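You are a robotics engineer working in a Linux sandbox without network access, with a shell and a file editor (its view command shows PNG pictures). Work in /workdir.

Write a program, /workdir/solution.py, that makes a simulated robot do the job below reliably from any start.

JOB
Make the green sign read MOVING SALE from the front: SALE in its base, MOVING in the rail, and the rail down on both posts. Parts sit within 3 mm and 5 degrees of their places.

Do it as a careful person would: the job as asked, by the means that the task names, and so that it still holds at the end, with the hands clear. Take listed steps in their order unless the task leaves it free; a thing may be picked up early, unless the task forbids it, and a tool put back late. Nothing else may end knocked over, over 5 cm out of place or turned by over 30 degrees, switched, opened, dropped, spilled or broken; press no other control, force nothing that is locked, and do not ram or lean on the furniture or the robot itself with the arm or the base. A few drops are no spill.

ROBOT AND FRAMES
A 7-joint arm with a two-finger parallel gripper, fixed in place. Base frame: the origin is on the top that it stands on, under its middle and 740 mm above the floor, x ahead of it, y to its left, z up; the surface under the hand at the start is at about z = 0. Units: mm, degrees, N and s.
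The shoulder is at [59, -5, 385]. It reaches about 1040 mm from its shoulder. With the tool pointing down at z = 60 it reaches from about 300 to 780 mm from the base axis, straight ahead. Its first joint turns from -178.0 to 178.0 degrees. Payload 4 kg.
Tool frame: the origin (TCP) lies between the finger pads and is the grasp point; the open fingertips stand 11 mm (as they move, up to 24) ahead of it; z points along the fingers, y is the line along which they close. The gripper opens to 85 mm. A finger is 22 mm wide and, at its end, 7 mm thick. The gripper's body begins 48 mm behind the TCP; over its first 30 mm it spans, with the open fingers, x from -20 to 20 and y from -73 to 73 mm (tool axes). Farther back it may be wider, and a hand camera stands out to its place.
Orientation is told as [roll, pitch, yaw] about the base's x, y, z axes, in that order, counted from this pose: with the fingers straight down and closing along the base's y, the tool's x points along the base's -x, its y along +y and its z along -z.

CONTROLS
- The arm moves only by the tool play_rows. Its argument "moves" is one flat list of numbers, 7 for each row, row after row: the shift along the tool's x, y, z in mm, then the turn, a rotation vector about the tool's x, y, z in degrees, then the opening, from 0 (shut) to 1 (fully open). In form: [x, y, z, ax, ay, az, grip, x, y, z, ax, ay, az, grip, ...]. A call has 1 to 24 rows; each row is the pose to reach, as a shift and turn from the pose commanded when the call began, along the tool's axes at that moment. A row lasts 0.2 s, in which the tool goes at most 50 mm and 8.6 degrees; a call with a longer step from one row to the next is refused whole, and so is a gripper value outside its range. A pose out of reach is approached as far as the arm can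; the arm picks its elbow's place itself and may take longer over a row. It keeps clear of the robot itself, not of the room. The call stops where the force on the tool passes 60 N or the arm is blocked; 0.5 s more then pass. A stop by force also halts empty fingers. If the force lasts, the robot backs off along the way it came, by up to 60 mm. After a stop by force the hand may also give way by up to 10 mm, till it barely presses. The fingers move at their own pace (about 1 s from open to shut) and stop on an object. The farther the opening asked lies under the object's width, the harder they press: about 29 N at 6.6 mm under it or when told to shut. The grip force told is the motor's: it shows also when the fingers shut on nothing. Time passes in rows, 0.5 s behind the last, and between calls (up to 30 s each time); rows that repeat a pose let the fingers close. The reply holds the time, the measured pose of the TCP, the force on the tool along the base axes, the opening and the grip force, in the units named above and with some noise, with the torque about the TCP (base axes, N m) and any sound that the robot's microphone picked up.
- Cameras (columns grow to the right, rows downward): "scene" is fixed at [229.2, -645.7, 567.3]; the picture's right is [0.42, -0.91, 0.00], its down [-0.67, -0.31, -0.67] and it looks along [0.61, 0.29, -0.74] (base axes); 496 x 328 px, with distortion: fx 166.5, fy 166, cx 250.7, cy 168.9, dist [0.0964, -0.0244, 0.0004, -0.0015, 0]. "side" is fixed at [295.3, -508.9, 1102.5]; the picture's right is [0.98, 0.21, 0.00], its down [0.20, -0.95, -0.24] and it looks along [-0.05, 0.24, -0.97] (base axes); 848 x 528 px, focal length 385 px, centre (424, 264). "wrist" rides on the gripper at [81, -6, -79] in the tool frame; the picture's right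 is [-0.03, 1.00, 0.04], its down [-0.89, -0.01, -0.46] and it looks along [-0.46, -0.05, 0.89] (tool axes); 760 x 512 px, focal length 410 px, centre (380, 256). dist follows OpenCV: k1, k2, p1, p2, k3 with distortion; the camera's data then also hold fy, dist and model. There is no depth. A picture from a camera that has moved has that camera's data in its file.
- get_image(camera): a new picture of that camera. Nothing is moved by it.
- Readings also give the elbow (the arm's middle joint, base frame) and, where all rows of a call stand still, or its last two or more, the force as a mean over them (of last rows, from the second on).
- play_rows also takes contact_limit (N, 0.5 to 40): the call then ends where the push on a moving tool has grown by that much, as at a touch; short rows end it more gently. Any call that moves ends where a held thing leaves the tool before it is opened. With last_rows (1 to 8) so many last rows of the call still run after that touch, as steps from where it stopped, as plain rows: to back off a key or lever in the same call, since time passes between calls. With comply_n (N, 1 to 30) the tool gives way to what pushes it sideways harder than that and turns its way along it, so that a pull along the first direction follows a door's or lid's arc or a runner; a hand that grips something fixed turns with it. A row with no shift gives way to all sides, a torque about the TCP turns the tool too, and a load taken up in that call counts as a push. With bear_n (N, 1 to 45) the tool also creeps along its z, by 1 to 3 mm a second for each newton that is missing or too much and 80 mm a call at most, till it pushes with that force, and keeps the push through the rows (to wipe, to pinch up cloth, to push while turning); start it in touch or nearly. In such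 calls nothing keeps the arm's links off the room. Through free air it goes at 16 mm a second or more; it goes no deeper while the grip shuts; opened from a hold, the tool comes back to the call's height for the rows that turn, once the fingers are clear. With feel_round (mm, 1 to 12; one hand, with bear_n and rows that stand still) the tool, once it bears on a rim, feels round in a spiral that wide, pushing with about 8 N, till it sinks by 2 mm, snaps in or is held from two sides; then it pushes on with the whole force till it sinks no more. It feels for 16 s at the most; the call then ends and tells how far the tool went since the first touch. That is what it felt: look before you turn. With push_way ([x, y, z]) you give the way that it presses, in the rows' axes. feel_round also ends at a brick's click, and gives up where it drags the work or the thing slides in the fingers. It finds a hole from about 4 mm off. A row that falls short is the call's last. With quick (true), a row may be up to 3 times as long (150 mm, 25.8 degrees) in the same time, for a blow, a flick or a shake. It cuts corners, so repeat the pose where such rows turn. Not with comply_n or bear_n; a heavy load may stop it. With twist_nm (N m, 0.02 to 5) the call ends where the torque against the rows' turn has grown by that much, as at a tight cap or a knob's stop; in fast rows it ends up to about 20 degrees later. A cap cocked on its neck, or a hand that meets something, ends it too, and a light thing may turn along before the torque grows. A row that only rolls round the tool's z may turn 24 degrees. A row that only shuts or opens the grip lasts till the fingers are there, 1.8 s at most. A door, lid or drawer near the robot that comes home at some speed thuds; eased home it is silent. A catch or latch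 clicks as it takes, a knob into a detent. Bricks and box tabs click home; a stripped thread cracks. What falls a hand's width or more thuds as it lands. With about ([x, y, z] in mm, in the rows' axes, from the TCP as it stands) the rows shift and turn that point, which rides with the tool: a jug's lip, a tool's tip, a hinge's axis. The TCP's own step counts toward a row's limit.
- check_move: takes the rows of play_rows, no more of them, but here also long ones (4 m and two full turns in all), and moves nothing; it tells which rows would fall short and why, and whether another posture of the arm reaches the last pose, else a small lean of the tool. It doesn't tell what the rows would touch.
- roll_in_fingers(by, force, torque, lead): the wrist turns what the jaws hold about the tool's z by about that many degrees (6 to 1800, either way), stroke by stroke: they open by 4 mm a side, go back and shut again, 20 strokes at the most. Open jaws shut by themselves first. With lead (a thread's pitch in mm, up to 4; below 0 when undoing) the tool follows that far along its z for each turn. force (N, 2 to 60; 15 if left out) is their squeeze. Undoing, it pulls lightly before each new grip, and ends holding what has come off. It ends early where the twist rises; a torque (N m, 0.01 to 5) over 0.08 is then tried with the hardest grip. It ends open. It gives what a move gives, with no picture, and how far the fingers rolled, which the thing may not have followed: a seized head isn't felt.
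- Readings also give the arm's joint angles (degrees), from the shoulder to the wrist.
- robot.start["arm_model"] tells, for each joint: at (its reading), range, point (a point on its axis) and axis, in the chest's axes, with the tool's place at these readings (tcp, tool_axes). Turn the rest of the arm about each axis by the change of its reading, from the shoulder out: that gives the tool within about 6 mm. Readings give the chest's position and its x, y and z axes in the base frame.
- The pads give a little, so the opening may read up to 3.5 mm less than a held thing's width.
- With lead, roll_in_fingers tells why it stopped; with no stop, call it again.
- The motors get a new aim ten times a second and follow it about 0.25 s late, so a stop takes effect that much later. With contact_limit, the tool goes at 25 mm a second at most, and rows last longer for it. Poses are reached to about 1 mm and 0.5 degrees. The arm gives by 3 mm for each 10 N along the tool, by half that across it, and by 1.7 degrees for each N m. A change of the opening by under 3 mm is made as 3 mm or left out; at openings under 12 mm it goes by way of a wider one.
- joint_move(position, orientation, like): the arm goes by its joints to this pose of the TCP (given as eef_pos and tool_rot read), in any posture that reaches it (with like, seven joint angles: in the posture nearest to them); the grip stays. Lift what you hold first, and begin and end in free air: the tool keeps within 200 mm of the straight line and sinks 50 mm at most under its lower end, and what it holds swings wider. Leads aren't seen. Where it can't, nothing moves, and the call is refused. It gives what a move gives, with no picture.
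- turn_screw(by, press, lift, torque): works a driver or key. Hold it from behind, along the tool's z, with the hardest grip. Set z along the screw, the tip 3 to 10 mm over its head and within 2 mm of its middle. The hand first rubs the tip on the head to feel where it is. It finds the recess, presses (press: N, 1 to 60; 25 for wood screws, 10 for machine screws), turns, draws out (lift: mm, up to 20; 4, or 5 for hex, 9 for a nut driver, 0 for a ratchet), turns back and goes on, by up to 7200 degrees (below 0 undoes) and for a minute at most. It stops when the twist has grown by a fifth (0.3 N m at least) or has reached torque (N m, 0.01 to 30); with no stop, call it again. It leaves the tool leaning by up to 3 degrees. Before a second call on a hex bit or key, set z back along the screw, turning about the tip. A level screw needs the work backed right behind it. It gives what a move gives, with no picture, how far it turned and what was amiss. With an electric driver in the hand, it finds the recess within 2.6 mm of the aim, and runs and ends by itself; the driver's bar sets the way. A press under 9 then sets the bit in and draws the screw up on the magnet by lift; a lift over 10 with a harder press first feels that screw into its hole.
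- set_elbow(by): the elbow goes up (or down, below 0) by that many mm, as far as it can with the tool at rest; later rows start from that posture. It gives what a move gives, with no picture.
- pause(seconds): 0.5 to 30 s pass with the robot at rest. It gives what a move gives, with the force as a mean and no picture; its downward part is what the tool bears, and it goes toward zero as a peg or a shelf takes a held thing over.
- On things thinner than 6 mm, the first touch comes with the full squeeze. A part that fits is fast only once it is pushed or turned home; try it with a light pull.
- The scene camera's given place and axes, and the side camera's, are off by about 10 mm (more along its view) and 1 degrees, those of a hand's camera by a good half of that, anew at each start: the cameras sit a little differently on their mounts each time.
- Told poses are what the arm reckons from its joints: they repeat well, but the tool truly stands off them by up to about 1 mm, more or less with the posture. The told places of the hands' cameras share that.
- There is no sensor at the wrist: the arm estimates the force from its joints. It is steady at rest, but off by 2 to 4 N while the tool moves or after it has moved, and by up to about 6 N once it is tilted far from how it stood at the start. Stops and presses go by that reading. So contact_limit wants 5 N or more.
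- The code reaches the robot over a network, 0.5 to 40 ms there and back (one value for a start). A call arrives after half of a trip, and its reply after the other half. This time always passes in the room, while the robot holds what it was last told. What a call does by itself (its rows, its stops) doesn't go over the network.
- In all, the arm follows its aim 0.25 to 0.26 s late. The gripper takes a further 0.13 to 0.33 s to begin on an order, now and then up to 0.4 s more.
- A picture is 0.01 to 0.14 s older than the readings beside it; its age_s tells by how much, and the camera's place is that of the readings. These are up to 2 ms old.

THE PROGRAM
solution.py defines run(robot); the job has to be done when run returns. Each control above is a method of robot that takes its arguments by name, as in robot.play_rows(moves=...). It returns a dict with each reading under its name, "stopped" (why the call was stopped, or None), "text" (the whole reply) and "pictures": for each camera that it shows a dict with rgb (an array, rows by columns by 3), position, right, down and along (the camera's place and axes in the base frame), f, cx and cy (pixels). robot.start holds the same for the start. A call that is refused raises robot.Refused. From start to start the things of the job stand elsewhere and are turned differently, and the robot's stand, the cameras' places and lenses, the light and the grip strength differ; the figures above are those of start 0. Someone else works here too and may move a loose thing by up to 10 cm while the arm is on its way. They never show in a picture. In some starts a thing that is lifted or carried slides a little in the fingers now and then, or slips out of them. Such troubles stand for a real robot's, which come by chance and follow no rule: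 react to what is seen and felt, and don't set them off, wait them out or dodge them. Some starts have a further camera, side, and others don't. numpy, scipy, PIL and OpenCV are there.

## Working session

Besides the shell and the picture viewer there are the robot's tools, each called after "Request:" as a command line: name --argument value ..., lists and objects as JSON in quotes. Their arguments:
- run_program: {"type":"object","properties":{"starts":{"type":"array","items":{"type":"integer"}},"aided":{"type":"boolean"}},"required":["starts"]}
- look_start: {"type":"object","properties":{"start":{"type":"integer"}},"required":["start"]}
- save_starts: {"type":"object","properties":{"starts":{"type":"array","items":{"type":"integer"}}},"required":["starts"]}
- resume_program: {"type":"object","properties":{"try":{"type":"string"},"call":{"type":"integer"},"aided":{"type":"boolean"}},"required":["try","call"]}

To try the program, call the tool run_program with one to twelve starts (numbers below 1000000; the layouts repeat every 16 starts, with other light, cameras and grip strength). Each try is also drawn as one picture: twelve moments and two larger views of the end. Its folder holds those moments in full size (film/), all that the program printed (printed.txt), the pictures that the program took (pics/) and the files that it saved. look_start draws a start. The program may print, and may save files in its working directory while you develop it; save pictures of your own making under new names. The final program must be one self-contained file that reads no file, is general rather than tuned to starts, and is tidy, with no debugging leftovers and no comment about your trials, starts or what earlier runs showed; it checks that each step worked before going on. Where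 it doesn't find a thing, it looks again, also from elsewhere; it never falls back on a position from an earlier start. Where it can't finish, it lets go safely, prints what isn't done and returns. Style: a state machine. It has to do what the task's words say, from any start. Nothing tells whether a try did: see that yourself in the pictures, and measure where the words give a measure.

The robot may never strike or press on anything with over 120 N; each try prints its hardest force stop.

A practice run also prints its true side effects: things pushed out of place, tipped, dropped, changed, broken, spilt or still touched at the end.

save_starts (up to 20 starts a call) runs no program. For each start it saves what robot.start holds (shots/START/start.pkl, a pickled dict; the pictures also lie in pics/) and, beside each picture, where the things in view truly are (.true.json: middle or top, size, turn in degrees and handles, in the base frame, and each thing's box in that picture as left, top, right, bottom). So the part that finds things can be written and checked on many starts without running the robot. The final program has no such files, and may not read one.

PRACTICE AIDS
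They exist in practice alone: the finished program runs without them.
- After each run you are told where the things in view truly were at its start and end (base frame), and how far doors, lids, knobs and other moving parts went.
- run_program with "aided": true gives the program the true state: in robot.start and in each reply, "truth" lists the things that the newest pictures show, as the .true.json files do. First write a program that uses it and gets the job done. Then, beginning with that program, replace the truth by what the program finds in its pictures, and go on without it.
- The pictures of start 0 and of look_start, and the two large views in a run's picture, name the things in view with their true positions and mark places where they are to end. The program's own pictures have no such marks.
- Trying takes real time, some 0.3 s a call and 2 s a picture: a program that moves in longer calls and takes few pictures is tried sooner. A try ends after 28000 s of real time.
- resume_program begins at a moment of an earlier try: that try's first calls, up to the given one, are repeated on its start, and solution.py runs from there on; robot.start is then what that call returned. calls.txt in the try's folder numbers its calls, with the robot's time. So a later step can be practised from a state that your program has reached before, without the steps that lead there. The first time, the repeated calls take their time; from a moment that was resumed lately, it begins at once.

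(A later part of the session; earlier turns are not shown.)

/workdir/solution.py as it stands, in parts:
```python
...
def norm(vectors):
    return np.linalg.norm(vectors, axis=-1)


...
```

Request:
run_program --starts '[80,81,82,83,84,85,86,87,88,89]'

```text
start 80: the program ran to its end; ended at 908 s after 475 calls; force stops 0; side effects: none; picture: runs/026_start80/film.png
truly, at the start (base frame, mm): sign rail middle [200.0, -349.0, 11.0], turned -87.0 degrees; letter tile middle [472.0, -620.0, 46.0], turned -89.0 degrees; letter tile middle [442.0, 70.0, 46.0], turned 134.0 degrees; letter tile middle [308.0, 41.0, 46.0], turned 87.0 degrees; letter tile middle [298.0, -687.0, 46.0], turned 67.0 degrees; letter tile middle [487.0, 23.0, 46.0], turned 134.0 degrees; letter tile middle [304.0, -24.0, 46.0], turned 87.0 degrees; letter tile middle [323.0, -627.0, 46.0], turned -116.0 degrees; letter tile middle [476.0, -685.0, 46.0], turned 93.0 degrees; letter tile middle [469.0, -554.0, 46.0], turned 97.0 degrees; letter tile middle [397.0, 117.0, 46.0], turned 134.0 degrees; sign base middle [348.0, -312.0, 69.0], turned -92.0 degrees
truly, at the end (base frame, mm): sign rail middle [348.0, -312.0, 114.0], turned -92.0 degrees; letter tile middle [352.0, -229.0, 54.0], turned -92.0 degrees; letter tile middle [349.0, -285.0, 54.0], turned -92.0 degrees; letter tile middle [347.0, -340.0, 54.0], turned -92.0 degrees; letter tile middle [344.0, -395.0, 54.0], turned -93.0 degrees; letter tile middle [354.0, -173.0, 150.0], turned -93.0 degrees; letter tile middle [351.0, -229.0, 150.0], turned -93.0 degrees; letter tile middle [349.0, -284.0, 150.0], turned -92.0 degrees; letter tile middle [347.0, -340.0, 150.0], turned -93.0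 degrees; letter tile middle [344.0, -395.0, 150.0], turned -92.0 degrees; letter tile middle [342.0, -450.0, 150.0], turned -92.0 degrees; sign base middle [348.0, -312.0, 69.0], turned -92.0 degrees; tile rack middle [306.0, 9.0, 11.0], turned -93.0 degrees; tile rack middle [310.0, -657.0, 11.0], turned -112.0 degrees; tile rack middle [472.0, -620.0, 11.0], turned -87.0 degrees
SEAT_TILE: the arm did not arrive (the held thing left the tool; the commanded pose is now the measured one)
FETCH_RAIL: the arm did not arrive (stopped in row 5: the held thing left the tool; the commanded pose is now the measured one)
The sign reads MOVING SALE.

start 81: the program ran to its end; ended at 656 s after 367 calls; force stops 0; side effects: none; picture: runs/026_start81/film.png
truly, at the start (base frame, mm): sign rail middle [295.0, 36.0, 4.0], turned -148.0 degrees; letter tile middle [212.0, -403.0, 39.0], turned 53.0 degrees; letter tile middle [711.0, -13.0, 39.0], turned 38.0 degrees; letter tile middle [598.0, 249.0, 39.0], turned 64.0 degrees; letter tile middle [40.0, -240.0, 39.0], turned 42.0 degrees; letter tile middle [660.0, -53.0, 39.0], turned 38.0 degrees; letter tile middle [569.0, 190.0, 39.0], turned 64.0 degrees; letter tile middle [88.0, -196.0, 39.0], turned -137.0 degrees; letter tile middle [172.0, -455.0, 39.0], turned -128.0 degrees; letter tile middle [251.0, -351.0, 39.0], turned 52.0 degrees; letter tile middle [762.0, 28.0, 39.0], turned 38.0 degrees; tile rack middle [584.0, 219.0, 4.0], turned -116.0 degrees; sign base middle [405.0, -84.0, 61.0], turned -141.0 degrees; tile rack middle [711.0, -13.0, 4.0], turned -142.0 degrees
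truly, at the end (base frame, mm): sign rail middle [405.0, -84.0, 106.0], turned -141.0 degrees; letter tile middle [469.0, -31.0, 47.0], turned -141.0 degrees; letter tile middle [427.0, -66.0, 47.0], turned -141.0 degrees; letter tile middle [384.0, -102.0, 47.0], turned -141.0 degrees; letter tile middle [341.0, -137.0, 47.0], turned -141.0 degrees; letter tile middle [512.0, 4.0, 142.0], turned -141.0 degrees; letter tile middle [469.0, -31.0, 142.0], turned -141.0 degrees; letter tile middle [426.0, -66.0, 142.0], turned -141.0 degrees; letter tile middle [384.0, -101.0, 142.0], turned -141.0 degrees; letter tile middle [342.0, -136.0, 142.0], turned -140.0 degrees; letter tile middle [299.0, -171.0, 142.0], turned -141.0 degrees; sign base middle [405.0, -84.0, 61.0], turned -141.0 degrees; tile rack middle [711.0, -13.0, 4.0], turned -142.0 degrees; tile rack middle [584.0, 219.0, 4.0], turned -116.0 degrees
The sign reads MOVING SALE.

start 82: the program ran to its end; ended at 833 s after 437 calls; force stops 0; side effects: none; picture: runs/026_start82/film.png
truly, at the start (base frame, mm): sign rail middle [344.0, 116.0, 2.0], turned -141.0 degrees; letter tile middle [310.0, -321.0, 35.0], turned 41.0 degrees; letter tile middle [733.0, 105.0, 35.0], turned 38.0 degrees; letter tile middle [561.0, 374.0, 35.0], turned 26.0 degrees; letter tile middle [233.0, -241.0, 35.0], turned 41.0 degrees; letter tile middle [684.0, 67.0, 35.0], turned 38.0 degrees; letter tile middle [505.0, 347.0, 35.0], turned 26.0 degrees; letter tile middle [279.0, -200.0, 35.0], turned 41.0 degrees; letter tile middle [260.0, -358.0, 35.0], turned 38.0 degrees; letter tile middle [359.0, -285.0, 35.0], turned 36.0 degrees; letter tile middle [781.0, 143.0, 35.0],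 turned 38.0 degrees; sign base middle [473.0, 31.0, 56.0], turned -130.0 degrees; tile rack middle [533.0, 360.0, 2.0], turned -154.0 degrees
truly, at the end (base frame, mm): sign rail middle [474.0, 32.0, 99.0], turned -130.0 degrees; letter tile middle [524.0, 91.0, 43.0], turned -130.0 degrees; letter tile middle [490.0, 51.0, 43.0], turned -130.0 degrees; letter tile middle [457.0, 11.0, 43.0], turned -130.0 degrees; letter tile middle [423.0, -28.0, 43.0], turned -130.0 degrees; letter tile middle [558.0, 132.0, 132.0], turned -130.0 degrees; letter tile middle [524.0, 91.0, 132.0], turned -130.0 degrees; letter tile middle [491.0, 52.0, 132.0], turned -130.0 degrees; letter tile middle [457.0, 12.0, 132.0], turned -130.0 degrees; letter tile middle [424.0, -28.0, 132.0], turned -130.0 degrees; letter tile middle [390.0, -68.0, 132.0], turned -130.0 degrees; sign base middle [473.0, 31.0, 56.0], turned -130.0 degrees; tile rack middle [733.0, 105.0, 2.0], turned -142.0 degrees; tile rack middle [533.0, 360.0, 2.0], turned -154.0 degrees; tile rack middle [256.0, -220.0, 2.0], turned -139.0 degrees
SEAT_TILE: the arm did not arrive (the held thing left the tool; the commanded pose is now the measured one)
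The sign reads MOVING SALE.

start 83: the program ran to its end; ended at 629 s after 356 calls; force stops 0; side effects: none; picture: runs/026_start83/film.png
truly, at the start (base frame, mm): sign rail middle [298.0, 8.0, 9.0], turned -141.0 degrees; letter tile middle [197.0, -362.0, 44.0], turned 9.0 degrees; letter tile middle [651.0, -10.0, 44.0], turned 43.0 degrees; letter tile middle [622.0, 198.0, 44.0], turned 38.0 degrees; letter tile middle [61.0, -248.0, 44.0], turned 1.0 degrees; letter tile middle [605.0, -52.0, 44.0], turned 43.0 degrees; letter tile middle [572.0, 159.0, 44.0], turned 41.0 degrees; letter tile middle [124.0, -247.0, 44.0], turned 1.0 degrees; letter tile middle [135.0, -372.0, 44.0], turned 9.0 degrees; letter tile middle [259.0, -352.0, 44.0], turned 5.0 degrees; letter tile middle [697.0, 33.0, 44.0], turned 43.0 degrees; tile rack middle [651.0, -10.0, 9.0], turned -137.0 degrees; tile rack middle [597.0, 178.0, 9.0], turned -142.0 degrees; sign base middle [363.0, -100.0, 65.0], turned -132.0 degrees
truly, at the end (base frame, mm): sign rail middle [363.0, -100.0, 108.0], turned -132.0 degrees; letter tile middle [417.0, -41.0, 51.0], turned -132.0 degrees; letter tile middle [381.0, -80.0, 51.0], turned -132.0 degrees; letter tile middle [346.0, -120.0, 51.0], turned -132.0 degrees; letter tile middle [310.0, -159.0, 51.0], turned -132.0 degrees; letter tile middle [453.0, -1.0, 142.0], turned -133.0 degrees; letter tile middle [416.0, -40.0, 142.0], turned -132.0 degrees; letter tile middle [381.0, -80.0, 142.0], turned -132.0 degrees; letter tile middle [346.0, -119.0, 142.0], turned -133.0 degrees; letter tile middle [310.0, -159.0, 142.0], turned -132.0 degrees; letter tile middle [274.0, -198.0, 142.0], turned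 -132.0 degrees; sign base middle [363.0, -100.0, 65.0], turned -132.0 degrees; tile rack middle [92.0, -248.0, 9.0], turned -179.0 degrees; tile rack middle [197.0, -362.0, 9.0], turned -171.0 degrees; tile rack middle [651.0, -10.0, 9.0], turned -137.0 degrees
The sign reads MOVING SALE.

start 84: the program ran to its end; ended at 642 s after 355 calls; force stops 0; side effects: none; picture: runs/026_start84/film.png
truly, at the start (base frame, mm): sign rail middle [326.0, -59.0, 6.0], turned -45.0 degrees; letter tile middle [769.0, -141.0, 40.0], turned 155.0 degrees; letter tile middle [323.0, 312.0, 40.0], turned 147.0 degrees; letter tile middle [143.0, 250.0, 40.0], turned 180.0 degrees; letter tile middle [573.0, -267.0, 40.0], turned 119.0 degrees; letter tile middle [377.0, 278.0, 40.0], turned 147.0 degrees; letter tile middle [207.0, 249.0, 40.0], turned 180.0 degrees; letter tile middle [543.0, -211.0, 40.0], turned 119.0 degrees; letter tile middle [829.0, -163.0, 40.0], turned 159.0 degrees; letter tile middle [710.0, -119.0, 40.0], turned 159.0 degrees; letter tile middle [270.0, 346.0, 40.0], turned 147.0 degrees; tile rack middle [558.0, -239.0, 6.0], turned -61.0 degrees; tile rack middle [769.0, -141.0, 6.0], turned -21.0 degrees; sign base middle [408.0, 46.0, 62.0], turned -45.0 degrees
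truly, at the end (base frame, mm): sign rail middle [408.0, 46.0, 106.0], turned -45.0 degrees; letter tile middle [351.0, 103.0, 48.0], turned -45.0 degrees; letter tile middle [389.0, 65.0, 48.0], turned -45.0 degrees; letter tile middle [428.0, 27.0, 48.0], turned -45.0 degrees; letter tile middle [466.0, -11.0, 48.0], turned -45.0 degrees; letter tile middle [312.0, 141.0, 140.0], turned -45.0 degrees; letter tile middle [350.0, 103.0, 140.0], turned -45.0 degrees; letter tile middle [389.0, 65.0, 140.0], turned -45.0 degrees; letter tile middle [427.0, 27.0, 140.0], turned -45.0 degrees; letter tile middle [465.0, -11.0, 140.0], turned -45.0 degrees; letter tile middle [504.0, -49.0, 140.0], turned -44.0 degrees; sign base middle [408.0, 46.0, 62.0], turned -45.0 degrees; tile rack middle [323.0, 312.0, 6.0], turned -33.0 degrees; tile rack middle [558.0, -239.0, 6.0], turned -61.0 degrees; tile rack middle [175.0, 249.0, 6.0], turned 0.0 degrees
The sign reads MOVING SALE.

start 85: the program ran to its end; ended at 532 s after 313 calls; force stops 0; side effects: none; picture: runs/026_start85/film.png
truly, at the start (base frame, mm): sign rail middle [380.0, 240.0, 8.0], turned 60.0 degrees; letter tile middle [313.0, -268.0, 43.0], turned 71.0 degrees; letter tile middle [731.0, 278.0, 43.0], turned 86.0 degrees; letter tile middle [630.0, 387.0, 43.0], turned 90.0 degrees; letter tile middle [221.0, -188.0, 43.0], turned 48.0 degrees; letter tile middle [726.0, 213.0, 43.0], turned 86.0 degrees; letter tile middle [629.0, 322.0, 43.0], turned 90.0 degrees; letter tile middle [264.0, -140.0, 43.0], turned -136.0 degrees; letter tile middle [292.0, -329.0, 43.0], turned 71.0 degrees; letter tile middle [335.0, -206.0, 43.0], turned -109.0 degrees; letter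 tile middle [735.0, 343.0, 43.0], turned 86.0 degrees; sign base middle [461.0, 37.0, 65.0], turned -129.0 degrees; tile rack middle [629.0, 355.0, 8.0], turned -90.0 degrees; tile rack middle [731.0, 278.0, 8.0], turned -94.0 degrees
truly, at the end (base frame, mm): sign rail middle [461.0, 37.0, 110.0], turned 51.0 degrees; letter tile middle [513.0, 102.0, 51.0], turned -129.0 degrees; letter tile middle [479.0, 59.0, 51.0], turned -129.0 degrees; letter tile middle [444.0, 15.0, 51.0], turned -129.0 degrees; letter tile middle [409.0, -27.0, 51.0], turned -129.0 degrees; letter tile middle [548.0, 144.0, 146.0], turned -129.0 degrees; letter tile middle [513.0, 102.0, 146.0], turned -129.0 degrees; letter tile middle [479.0, 59.0, 146.0], turned -129.0 degrees; letter tile middle [444.0, 16.0, 146.0], turned -129.0 degrees; letter tile middle [409.0, -27.0, 146.0], turned -129.0 degrees; letter tile middle [375.0, -70.0, 146.0], turned -129.0 degrees; sign base middle [461.0, 37.0, 65.0], turned -129.0 degrees; tile rack middle [243.0, -164.0, 8.0], turned -132.0 degrees; tile rack middle [629.0, 355.0, 8.0], turned -90.0 degrees
The sign reads MOVING SALE.

start 86: the program ran to its end; ended at 563 s after 324 calls; force stops 0; side effects: none; picture: runs/026_start86/film.png
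truly, at the start (base frame, mm): sign rail middle [301.0, 48.0, 5.0], turned -136.0 degrees; letter tile middle [184.0, -402.0, 41.0], turned 3.0 degrees; letter tile middle [702.0, 42.0, 41.0], turned 23.0 degrees; letter tile middle [614.0, 254.0, 41.0], turned 41.0 degrees; letter tile middle [98.0, -253.0, 41.0], turned 76.0 degrees; letter tile middle [641.0, 16.0, 41.0], turned 23.0 degrees; letter tile middle [564.0, 211.0, 41.0], turned 41.0 degrees; letter tile middle [113.0, -189.0, 41.0], turned 76.0 degrees; letter tile middle [119.0, -405.0, 41.0], turned 3.0 degrees; letter tile middle [250.0, -399.0, 41.0], turned 4.0 degrees; letter tile middle [762.0, 68.0, 41.0], turned 23.0 degrees; sign base middle [402.0, -58.0, 63.0], turned -135.0 degrees; tile rack middle [702.0, 42.0, 5.0], turned -157.0 degrees; tile rack middle [589.0, 232.0, 5.0], turned -139.0 degrees
truly, at the end (base frame, mm): sign rail middle [403.0, -58.0, 109.0], turned -135.0 degrees; letter tile middle [462.0, 2.0, 49.0], turned -134.0 degrees; letter tile middle [422.0, -38.0, 49.0], turned -135.0 degrees; letter tile middle [383.0, -77.0, 49.0], turned -134.0 degrees; letter tile middle [344.0, -117.0, 49.0], turned -135.0 degrees; letter tile middle [501.0, 42.0, 145.0], turned -135.0 degrees; letter tile middle [462.0, 1.0, 145.0], turned -135.0 degrees; letter tile middle [423.0, -38.0, 145.0], turned -135.0 degrees; letter tile middle [384.0, -78.0, 145.0], turned -135.0 degrees; letter tile middle [344.0, -117.0, 145.0], turned -135.0 degrees; letter tile middle [305.0, -157.0, 145.0], turned -135.0 degrees; sign base middle [403.0, -58.0, 63.0], turned -135.0 degrees; tile rack middle [105.0, -221.0, 5.0], turned -104.0 degrees
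The sign reads MOVING SALE.

start 87: the program ran to its end; ended at 802 s after 433 calls; force stops 0; side effects: none; picture: runs/026_start87/film.png
truly, at the start (base frame, mm): sign rail middle [324.0, 163.0, 9.0], turned -136.0 degrees; letter tile middle [429.0, -189.0, 45.0], turned 57.0 degrees; letter tile middle [708.0, 300.0, 45.0], turned 43.0 degrees; letter tile middle [557.0, 419.0, 45.0], turned 78.0 degrees; letter tile middle [232.0, -208.0, 45.0], turned 56.0 degrees; letter tile middle [660.0, 255.0, 45.0], turned 43.0 degrees; letter tile middle [544.0, 354.0, 45.0], turned 78.0 degrees; letter tile middle [269.0, -154.0, 45.0], turned 53.0 degrees; letter tile middle [393.0, -244.0, 45.0], turned 57.0 degrees; letter tile middle [464.0, -133.0, 45.0], turned 57.0 degrees; letter tile middle [755.0, 346.0, 45.0], turned 43.0 degrees; tile rack middle [429.0, -189.0, 9.0], turned -123.0 degrees; sign base middle [441.0, 75.0, 67.0], turned -129.0 degrees; tile rack middle [251.0, -181.0, 9.0], turned -124.0 degrees
truly, at the end (base frame, mm): sign rail middle [442.0, 75.0, 112.0], turned -129.0 degrees; letter tile middle [494.0, 140.0, 53.0], turned -129.0 degrees; letter tile middle [458.0, 97.0, 53.0], turned -128.0 degrees; letter tile middle [424.0, 53.0, 53.0], turned -129.0 degrees; letter tile middle [389.0, 9.0, 53.0], turned -129.0 degrees; letter tile middle [528.0, 184.0, 148.0], turned -128.0 degrees; letter tile middle [493.0, 140.0, 148.0], turned -129.0 degrees; letter tile middle [459.0, 97.0, 148.0], turned -129.0 degrees; letter tile middle [424.0, 54.0, 148.0], turned -129.0 degrees; letter tile middle [390.0, 10.0, 148.0], turned -129.0 degrees; letter tile middle [355.0, -33.0, 148.0], turned -129.0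 degrees; sign base middle [441.0, 75.0, 67.0], turned -129.0 degrees; tile rack middle [429.0, -189.0, 9.0], turned -123.0 degrees; tile rack middle [551.0, 386.0, 9.0], turned -102.0 degrees; tile rack middle [251.0, -181.0, 9.0], turned -124.0 degrees
SEAT_TILE: the arm did not arrive (stopped in row 3: the held thing left the tool; the commanded pose is now the measured one)
The sign reads MOVING SALE.

start 88: the program ran to its end; ended at 539 s after 301 calls; force stops 0; side effects: none; picture: runs/026_start88/film.png
truly, at the start (base frame, mm): sign rail middle [383.0, 175.0, 8.0], turned -130.0 degrees; letter tile middle [400.0, -203.0, 42.0], turned 65.0 degrees; letter tile middle [704.0, 292.0, 42.0], turned 34.0 degrees; letter tile middle [642.0, 413.0, 42.0], turned 35.0 degrees; letter tile middle [209.0, -190.0, 42.0], turned 48.0 degrees; letter tile middle [652.0, 256.0, 42.0], turned 34.0 degrees; letter tile middle [590.0, 377.0, 42.0], turned 35.0 degrees; letter tile middle [252.0, -142.0, 42.0], turned 45.0 degrees; letter tile middle [373.0, -261.0, 42.0], turned 67.0 degrees; letter tile middle [427.0, -146.0, 42.0], turned 69.0 degrees; letter tile middle [757.0, 328.0, 42.0], turned 34.0 degrees; sign base middle [453.0, 67.0, 64.0], turned -134.0 degrees; tile rack middle [400.0, -203.0, 8.0], turned -115.0 degrees; tile rack middle [230.0, -166.0, 8.0], turned -132.0 degrees
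truly, at the end (base frame, mm): sign rail middle [453.0, 67.0, 108.0], turned -134.0 degrees; letter tile middle [509.0, 126.0, 50.0], turned -134.0 degrees; letter tile middle [472.0, 87.0, 50.0], turned -134.0 degrees; letter tile middle [434.0, 48.0, 50.0], turned -134.0 degrees; letter tile middle [397.0, 9.0, 50.0], turned -134.0 degrees; letter tile middle [547.0, 164.0, 142.0], turned -134.0 degrees; letter tile middle [509.0, 126.0, 142.0], turned -134.0 degrees; letter tile middle [472.0, 87.0, 142.0], turned -134.0 degrees; letter tile middle [434.0, 48.0, 142.0], turned -134.0 degrees; letter tile middle [397.0, 9.0, 142.0], turned -134.0 degrees; letter tile middle [360.0, -29.0, 142.0], turned -134.0 degrees; sign base middle [453.0, 67.0, 64.0], turned -134.0 degrees; tile rack middle [400.0, -203.0, 8.0], turned -115.0 degrees; tile rack middle [704.0, 292.0, 8.0], turned -146.0 degrees; tile rack middle [230.0, -166.0, 8.0], turned -132.0 degrees
The sign reads MOVING SALE.

start 89: the program ran to its end; ended at 1491 s after 668 calls; force stops 0; side effects: none; picture: runs/026_start89/film.png
truly, at the start (base frame, mm): sign rail middle [306.0, 99.0, 7.0], turned 52.0 degrees; letter tile middle [114.0, -426.0, 41.0], turned 47.0 degrees; letter tile middle [599.0, 84.0, 41.0], turned 53.0 degrees; letter tile middle [577.0, 205.0, 41.0], turned 50.0 degrees; letter tile middle [-3.0, -258.0, 41.0], turned 47.0 degrees; letter tile middle [561.0, 34.0, 41.0], turned 53.0 degrees; letter tile middle [537.0, 157.0, 41.0], turned 50.0 degrees; letter tile middle [40.0, -212.0, 41.0], turned 47.0 degrees; letter tile middle [71.0, -473.0, 41.0], turned 47.0 degrees; letter tile middle [157.0, -380.0, 41.0], turned 47.0 degrees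; letter tile middle [638.0, 134.0, 41.0], turned 49.0 degrees; tile rack middle [557.0, 181.0, 7.0], turned -130.0 degrees; tile rack middle [599.0, 84.0, 7.0], turned -127.0 degrees
truly, at the end (base frame, mm): sign rail middle [332.0, -112.0, 106.0], turned 47.0 degrees; letter tile middle [386.0, -53.0, 49.0], turned -133.0 degrees; letter tile middle [350.0, -92.0, 49.0], turned -133.0 degrees; letter tile middle [314.0, -131.0, 49.0], turned -133.0 degrees; letter tile middle [278.0, -170.0, 49.0], turned -133.0 degrees; letter tile middle [423.0, -14.0, 141.0], turned -133.0 degrees; letter tile middle [387.0, -53.0, 141.0], turned -133.0 degrees; letter tile middle [351.0, -92.0, 141.0], turned -133.0 degrees; letter tile middle [314.0, -131.0, 141.0], turned -133.0 degrees; letter tile middle [278.0, -170.0, 141.0], turned -134.0 degrees; letter tile middle [241.0, -209.0, 141.0], turned -133.0 degrees; sign base middle [332.0, -111.0, 63.0], turned -133.0 degrees; tile rack middle [18.0, -235.0, 7.0], turned -133.0 degrees; tile rack middle [599.0, 84.0, 7.0], turned -127.0 degrees
SEAT_TILE: the arm did not arrive (the held thing left the tool; the commanded pose is now the measured one)
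SEAT_TILE: the arm did not arrive (the held thing left the tool; the commanded pose is now the measured one)
PARK_TILE: the arm did not arrive (the held thing left the tool; the commanded pose is now the measured one)
The sign reads MOVING SALE.
```

```bash
cd /workdir && cmp solution.py runs/026_start80/solution.py && echo same && python3 - <<'EOF'
import cv2,numpy as np,glob
ims=[]
for s in range(80,90):
    f=sorted(glob.glob(f'runs/026_start{s}/film/*.png'))[-1]
    a=cv2.imread(f); h,w=a.shape[:2]
    a=cv2.resize(a[int(h*.2):int(h*.85),int(w*.22):int(w*.78)],(380,330),interpolation=cv2.INTER_CUBIC)
    g=sorted(glob.glob(f'runs/026_start{s}/pics/*_wrist.png'),key=lambda p:int(p.split('/')[-1].split('_')[0]))[-1]
    b=cv2.resize(cv2.imread(g),(380,256),interpolation=cv2.INTER_AREA)
    cv2.putText(a,str(s),(5,25),0,0.9,(0,255,255),2); ims.append(np.vstack([a,b]))
cv2.imwrite('end_026.png',np.vstack([np.hstack(ims[:5]),np.hstack(ims[5:])]))
EOF
```

```text
same
```

View /workdir/end_026.png

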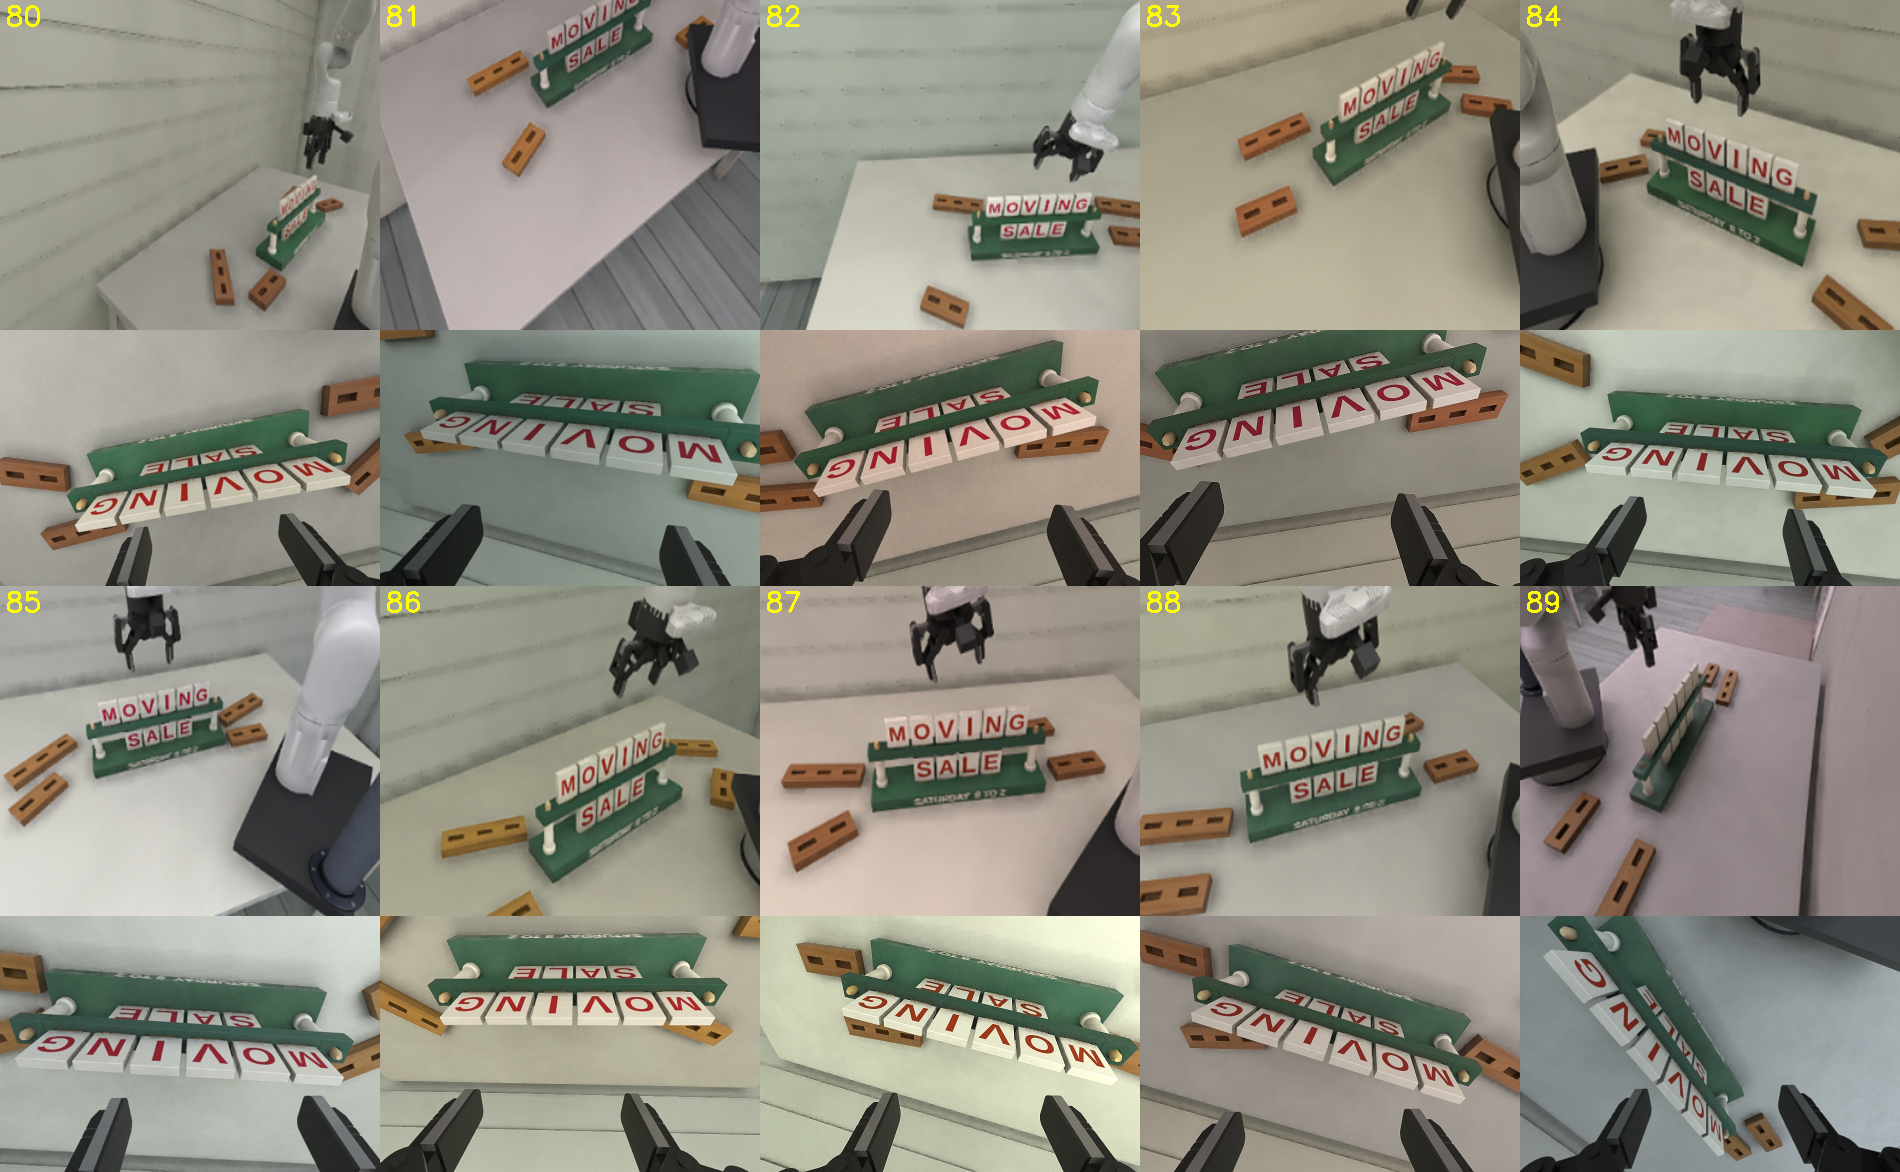

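```bash
cd /workdir && python3 - <<'EOF'
import numpy as np
# start: rail z on the table, base xy, rail xyz, z of lower / upper tiles, tile xy
D={80:(11,(348,-312),(348,-312,114),54,150,[352,-229,349,-285,347,-340,344,-395,354,-173,351,-229,349,-284,347,-340,344,-395,342,-450]),
81:(4,(405,-84),(405,-84,106),47,142,[469,-31,427,-66,384,-102,341,-137,512,4,469,-31,426,-66,384,-101,342,-136,299,-171]),
82:(2,(473,31),(474,32,99),43,132,[524,91,490,51,457,11,423,-28,558,132,524,91,491,52,457,12,424,-28,390,-68]),
83:(9,(363,-100),(363,-100,108),51,142,[417,-41,381,-80,346,-120,310,-159,453,-1,416,-40,381,-80,346,-119,310,-159,274,-198]),
84:(6,(408,46),(408,46,106),48,140,[351,103,389,65,428,27,466,-11,312,141,350,103,389,65,427,27,465,-11,504,-49]),
85:(8,(461,37),(461,37,110),51,146,[513,102,479,59,444,15,409,-27,548,144,513,102,479,59,444,16,409,-27,375,-70]),
86:(5,(403,-58),(403,-58,109),49,145,[462,2,422,-38,383,-77,344,-117,501,42,462,1,423,-38,384,-78,344,-117,305,-157]),
87:(9,(441,75),(442,75,112),53,148,[494,140,458,97,424,53,389,9,528,184,493,140,459,97,424,54,390,10,355,-33]),
88:(8,(453,67),(453,67,108),50,142,[509,126,472,87,434,48,397,9,547,164,509,126,472,87,434,48,397,9,360,-29]),
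89:(7,(332,-111),(332,-112,106),49,141,[386,-53,350,-92,314,-131,278,-170,423,-14,387,-53,351,-92,314,-131,278,-170,241,-209])}
yaw=dict(zip(D,(-92,-141,-130,-132,-45,-129,-135,-129,-134,-133)))
k=np.r_[np.arange(4)-1.5,np.arange(6)-2.5]*56
for s,(z0,b,r,zl,zu,t) in D.items():
    t=np.reshape(t,(-1,2))-np.array(b); u=np.array([np.cos(np.radians(yaw[s])),np.sin(np.radians(yaw[s]))])
    sc=(t@u)@k/(k@k)
    print(s,'worst tile %.1f mm, rail %.1f mm, rail height %+.1f, lower %+.1f, upper %+.1f'%(np.linalg.norm(t-np.outer(k*sc,u),axis=1).max(),np.hypot(r[0]-b[0],r[1]-b[1]),r[2]-z0-104*sc,zl-z0-44*sc,zu-z0-140*sc))
EOF
grep -nE 'open\(|truth|pickle|note\(|dbg|imwrite|imread' solution.py; grep -nE '^(import|from) ' solution.py; wc -l solution.py
```

```text
80 worst tile 1.3 mm, rail 0.0 mm, rail height +0.1, lower -0.6, upper +0.4
81 worst tile 1.3 mm, rail 0.0 mm, rail height -0.4, lower -0.3, upper +0.1
82 worst tile 1.7 mm, rail 1.4 mm, rail height +0.2, lower +0.1, upper -0.3
83 worst tile 1.1 mm, rail 0.0 mm, rail height +0.3, lower +0.2, upper +0.1
84 worst tile 0.9 mm, rail 0.0 mm, rail height -0.3, lower -0.4, upper -1.0
85 worst tile 0.9 mm, rail 0.0 mm, rail height -0.4, lower -0.3, upper +0.1
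86 worst tile 1.5 mm, rail 0.0 mm, rail height +0.4, lower +0.2, upper +0.5
87 worst tile 1.5 mm, rail 1.0 mm, rail height -0.2, lower +0.4, upper +0.1
88 worst tile 1.0 mm, rail 0.0 mm, rail height -0.1, lower -0.3, upper -0.7
89 worst tile 1.0 mm, rail 1.0 mm, rail height +0.0, lower +0.1, upper +0.8
2:import itertools
3:from collections import Counter, namedtuple
4:from enum import Enum
5:from functools import cached_property, partial
7:import cv2
8:import numpy as np
9:from scipy.optimize import linear_sum_assignment
10:from scipy.spatial.transform import Rotation
1767 solution.py
```

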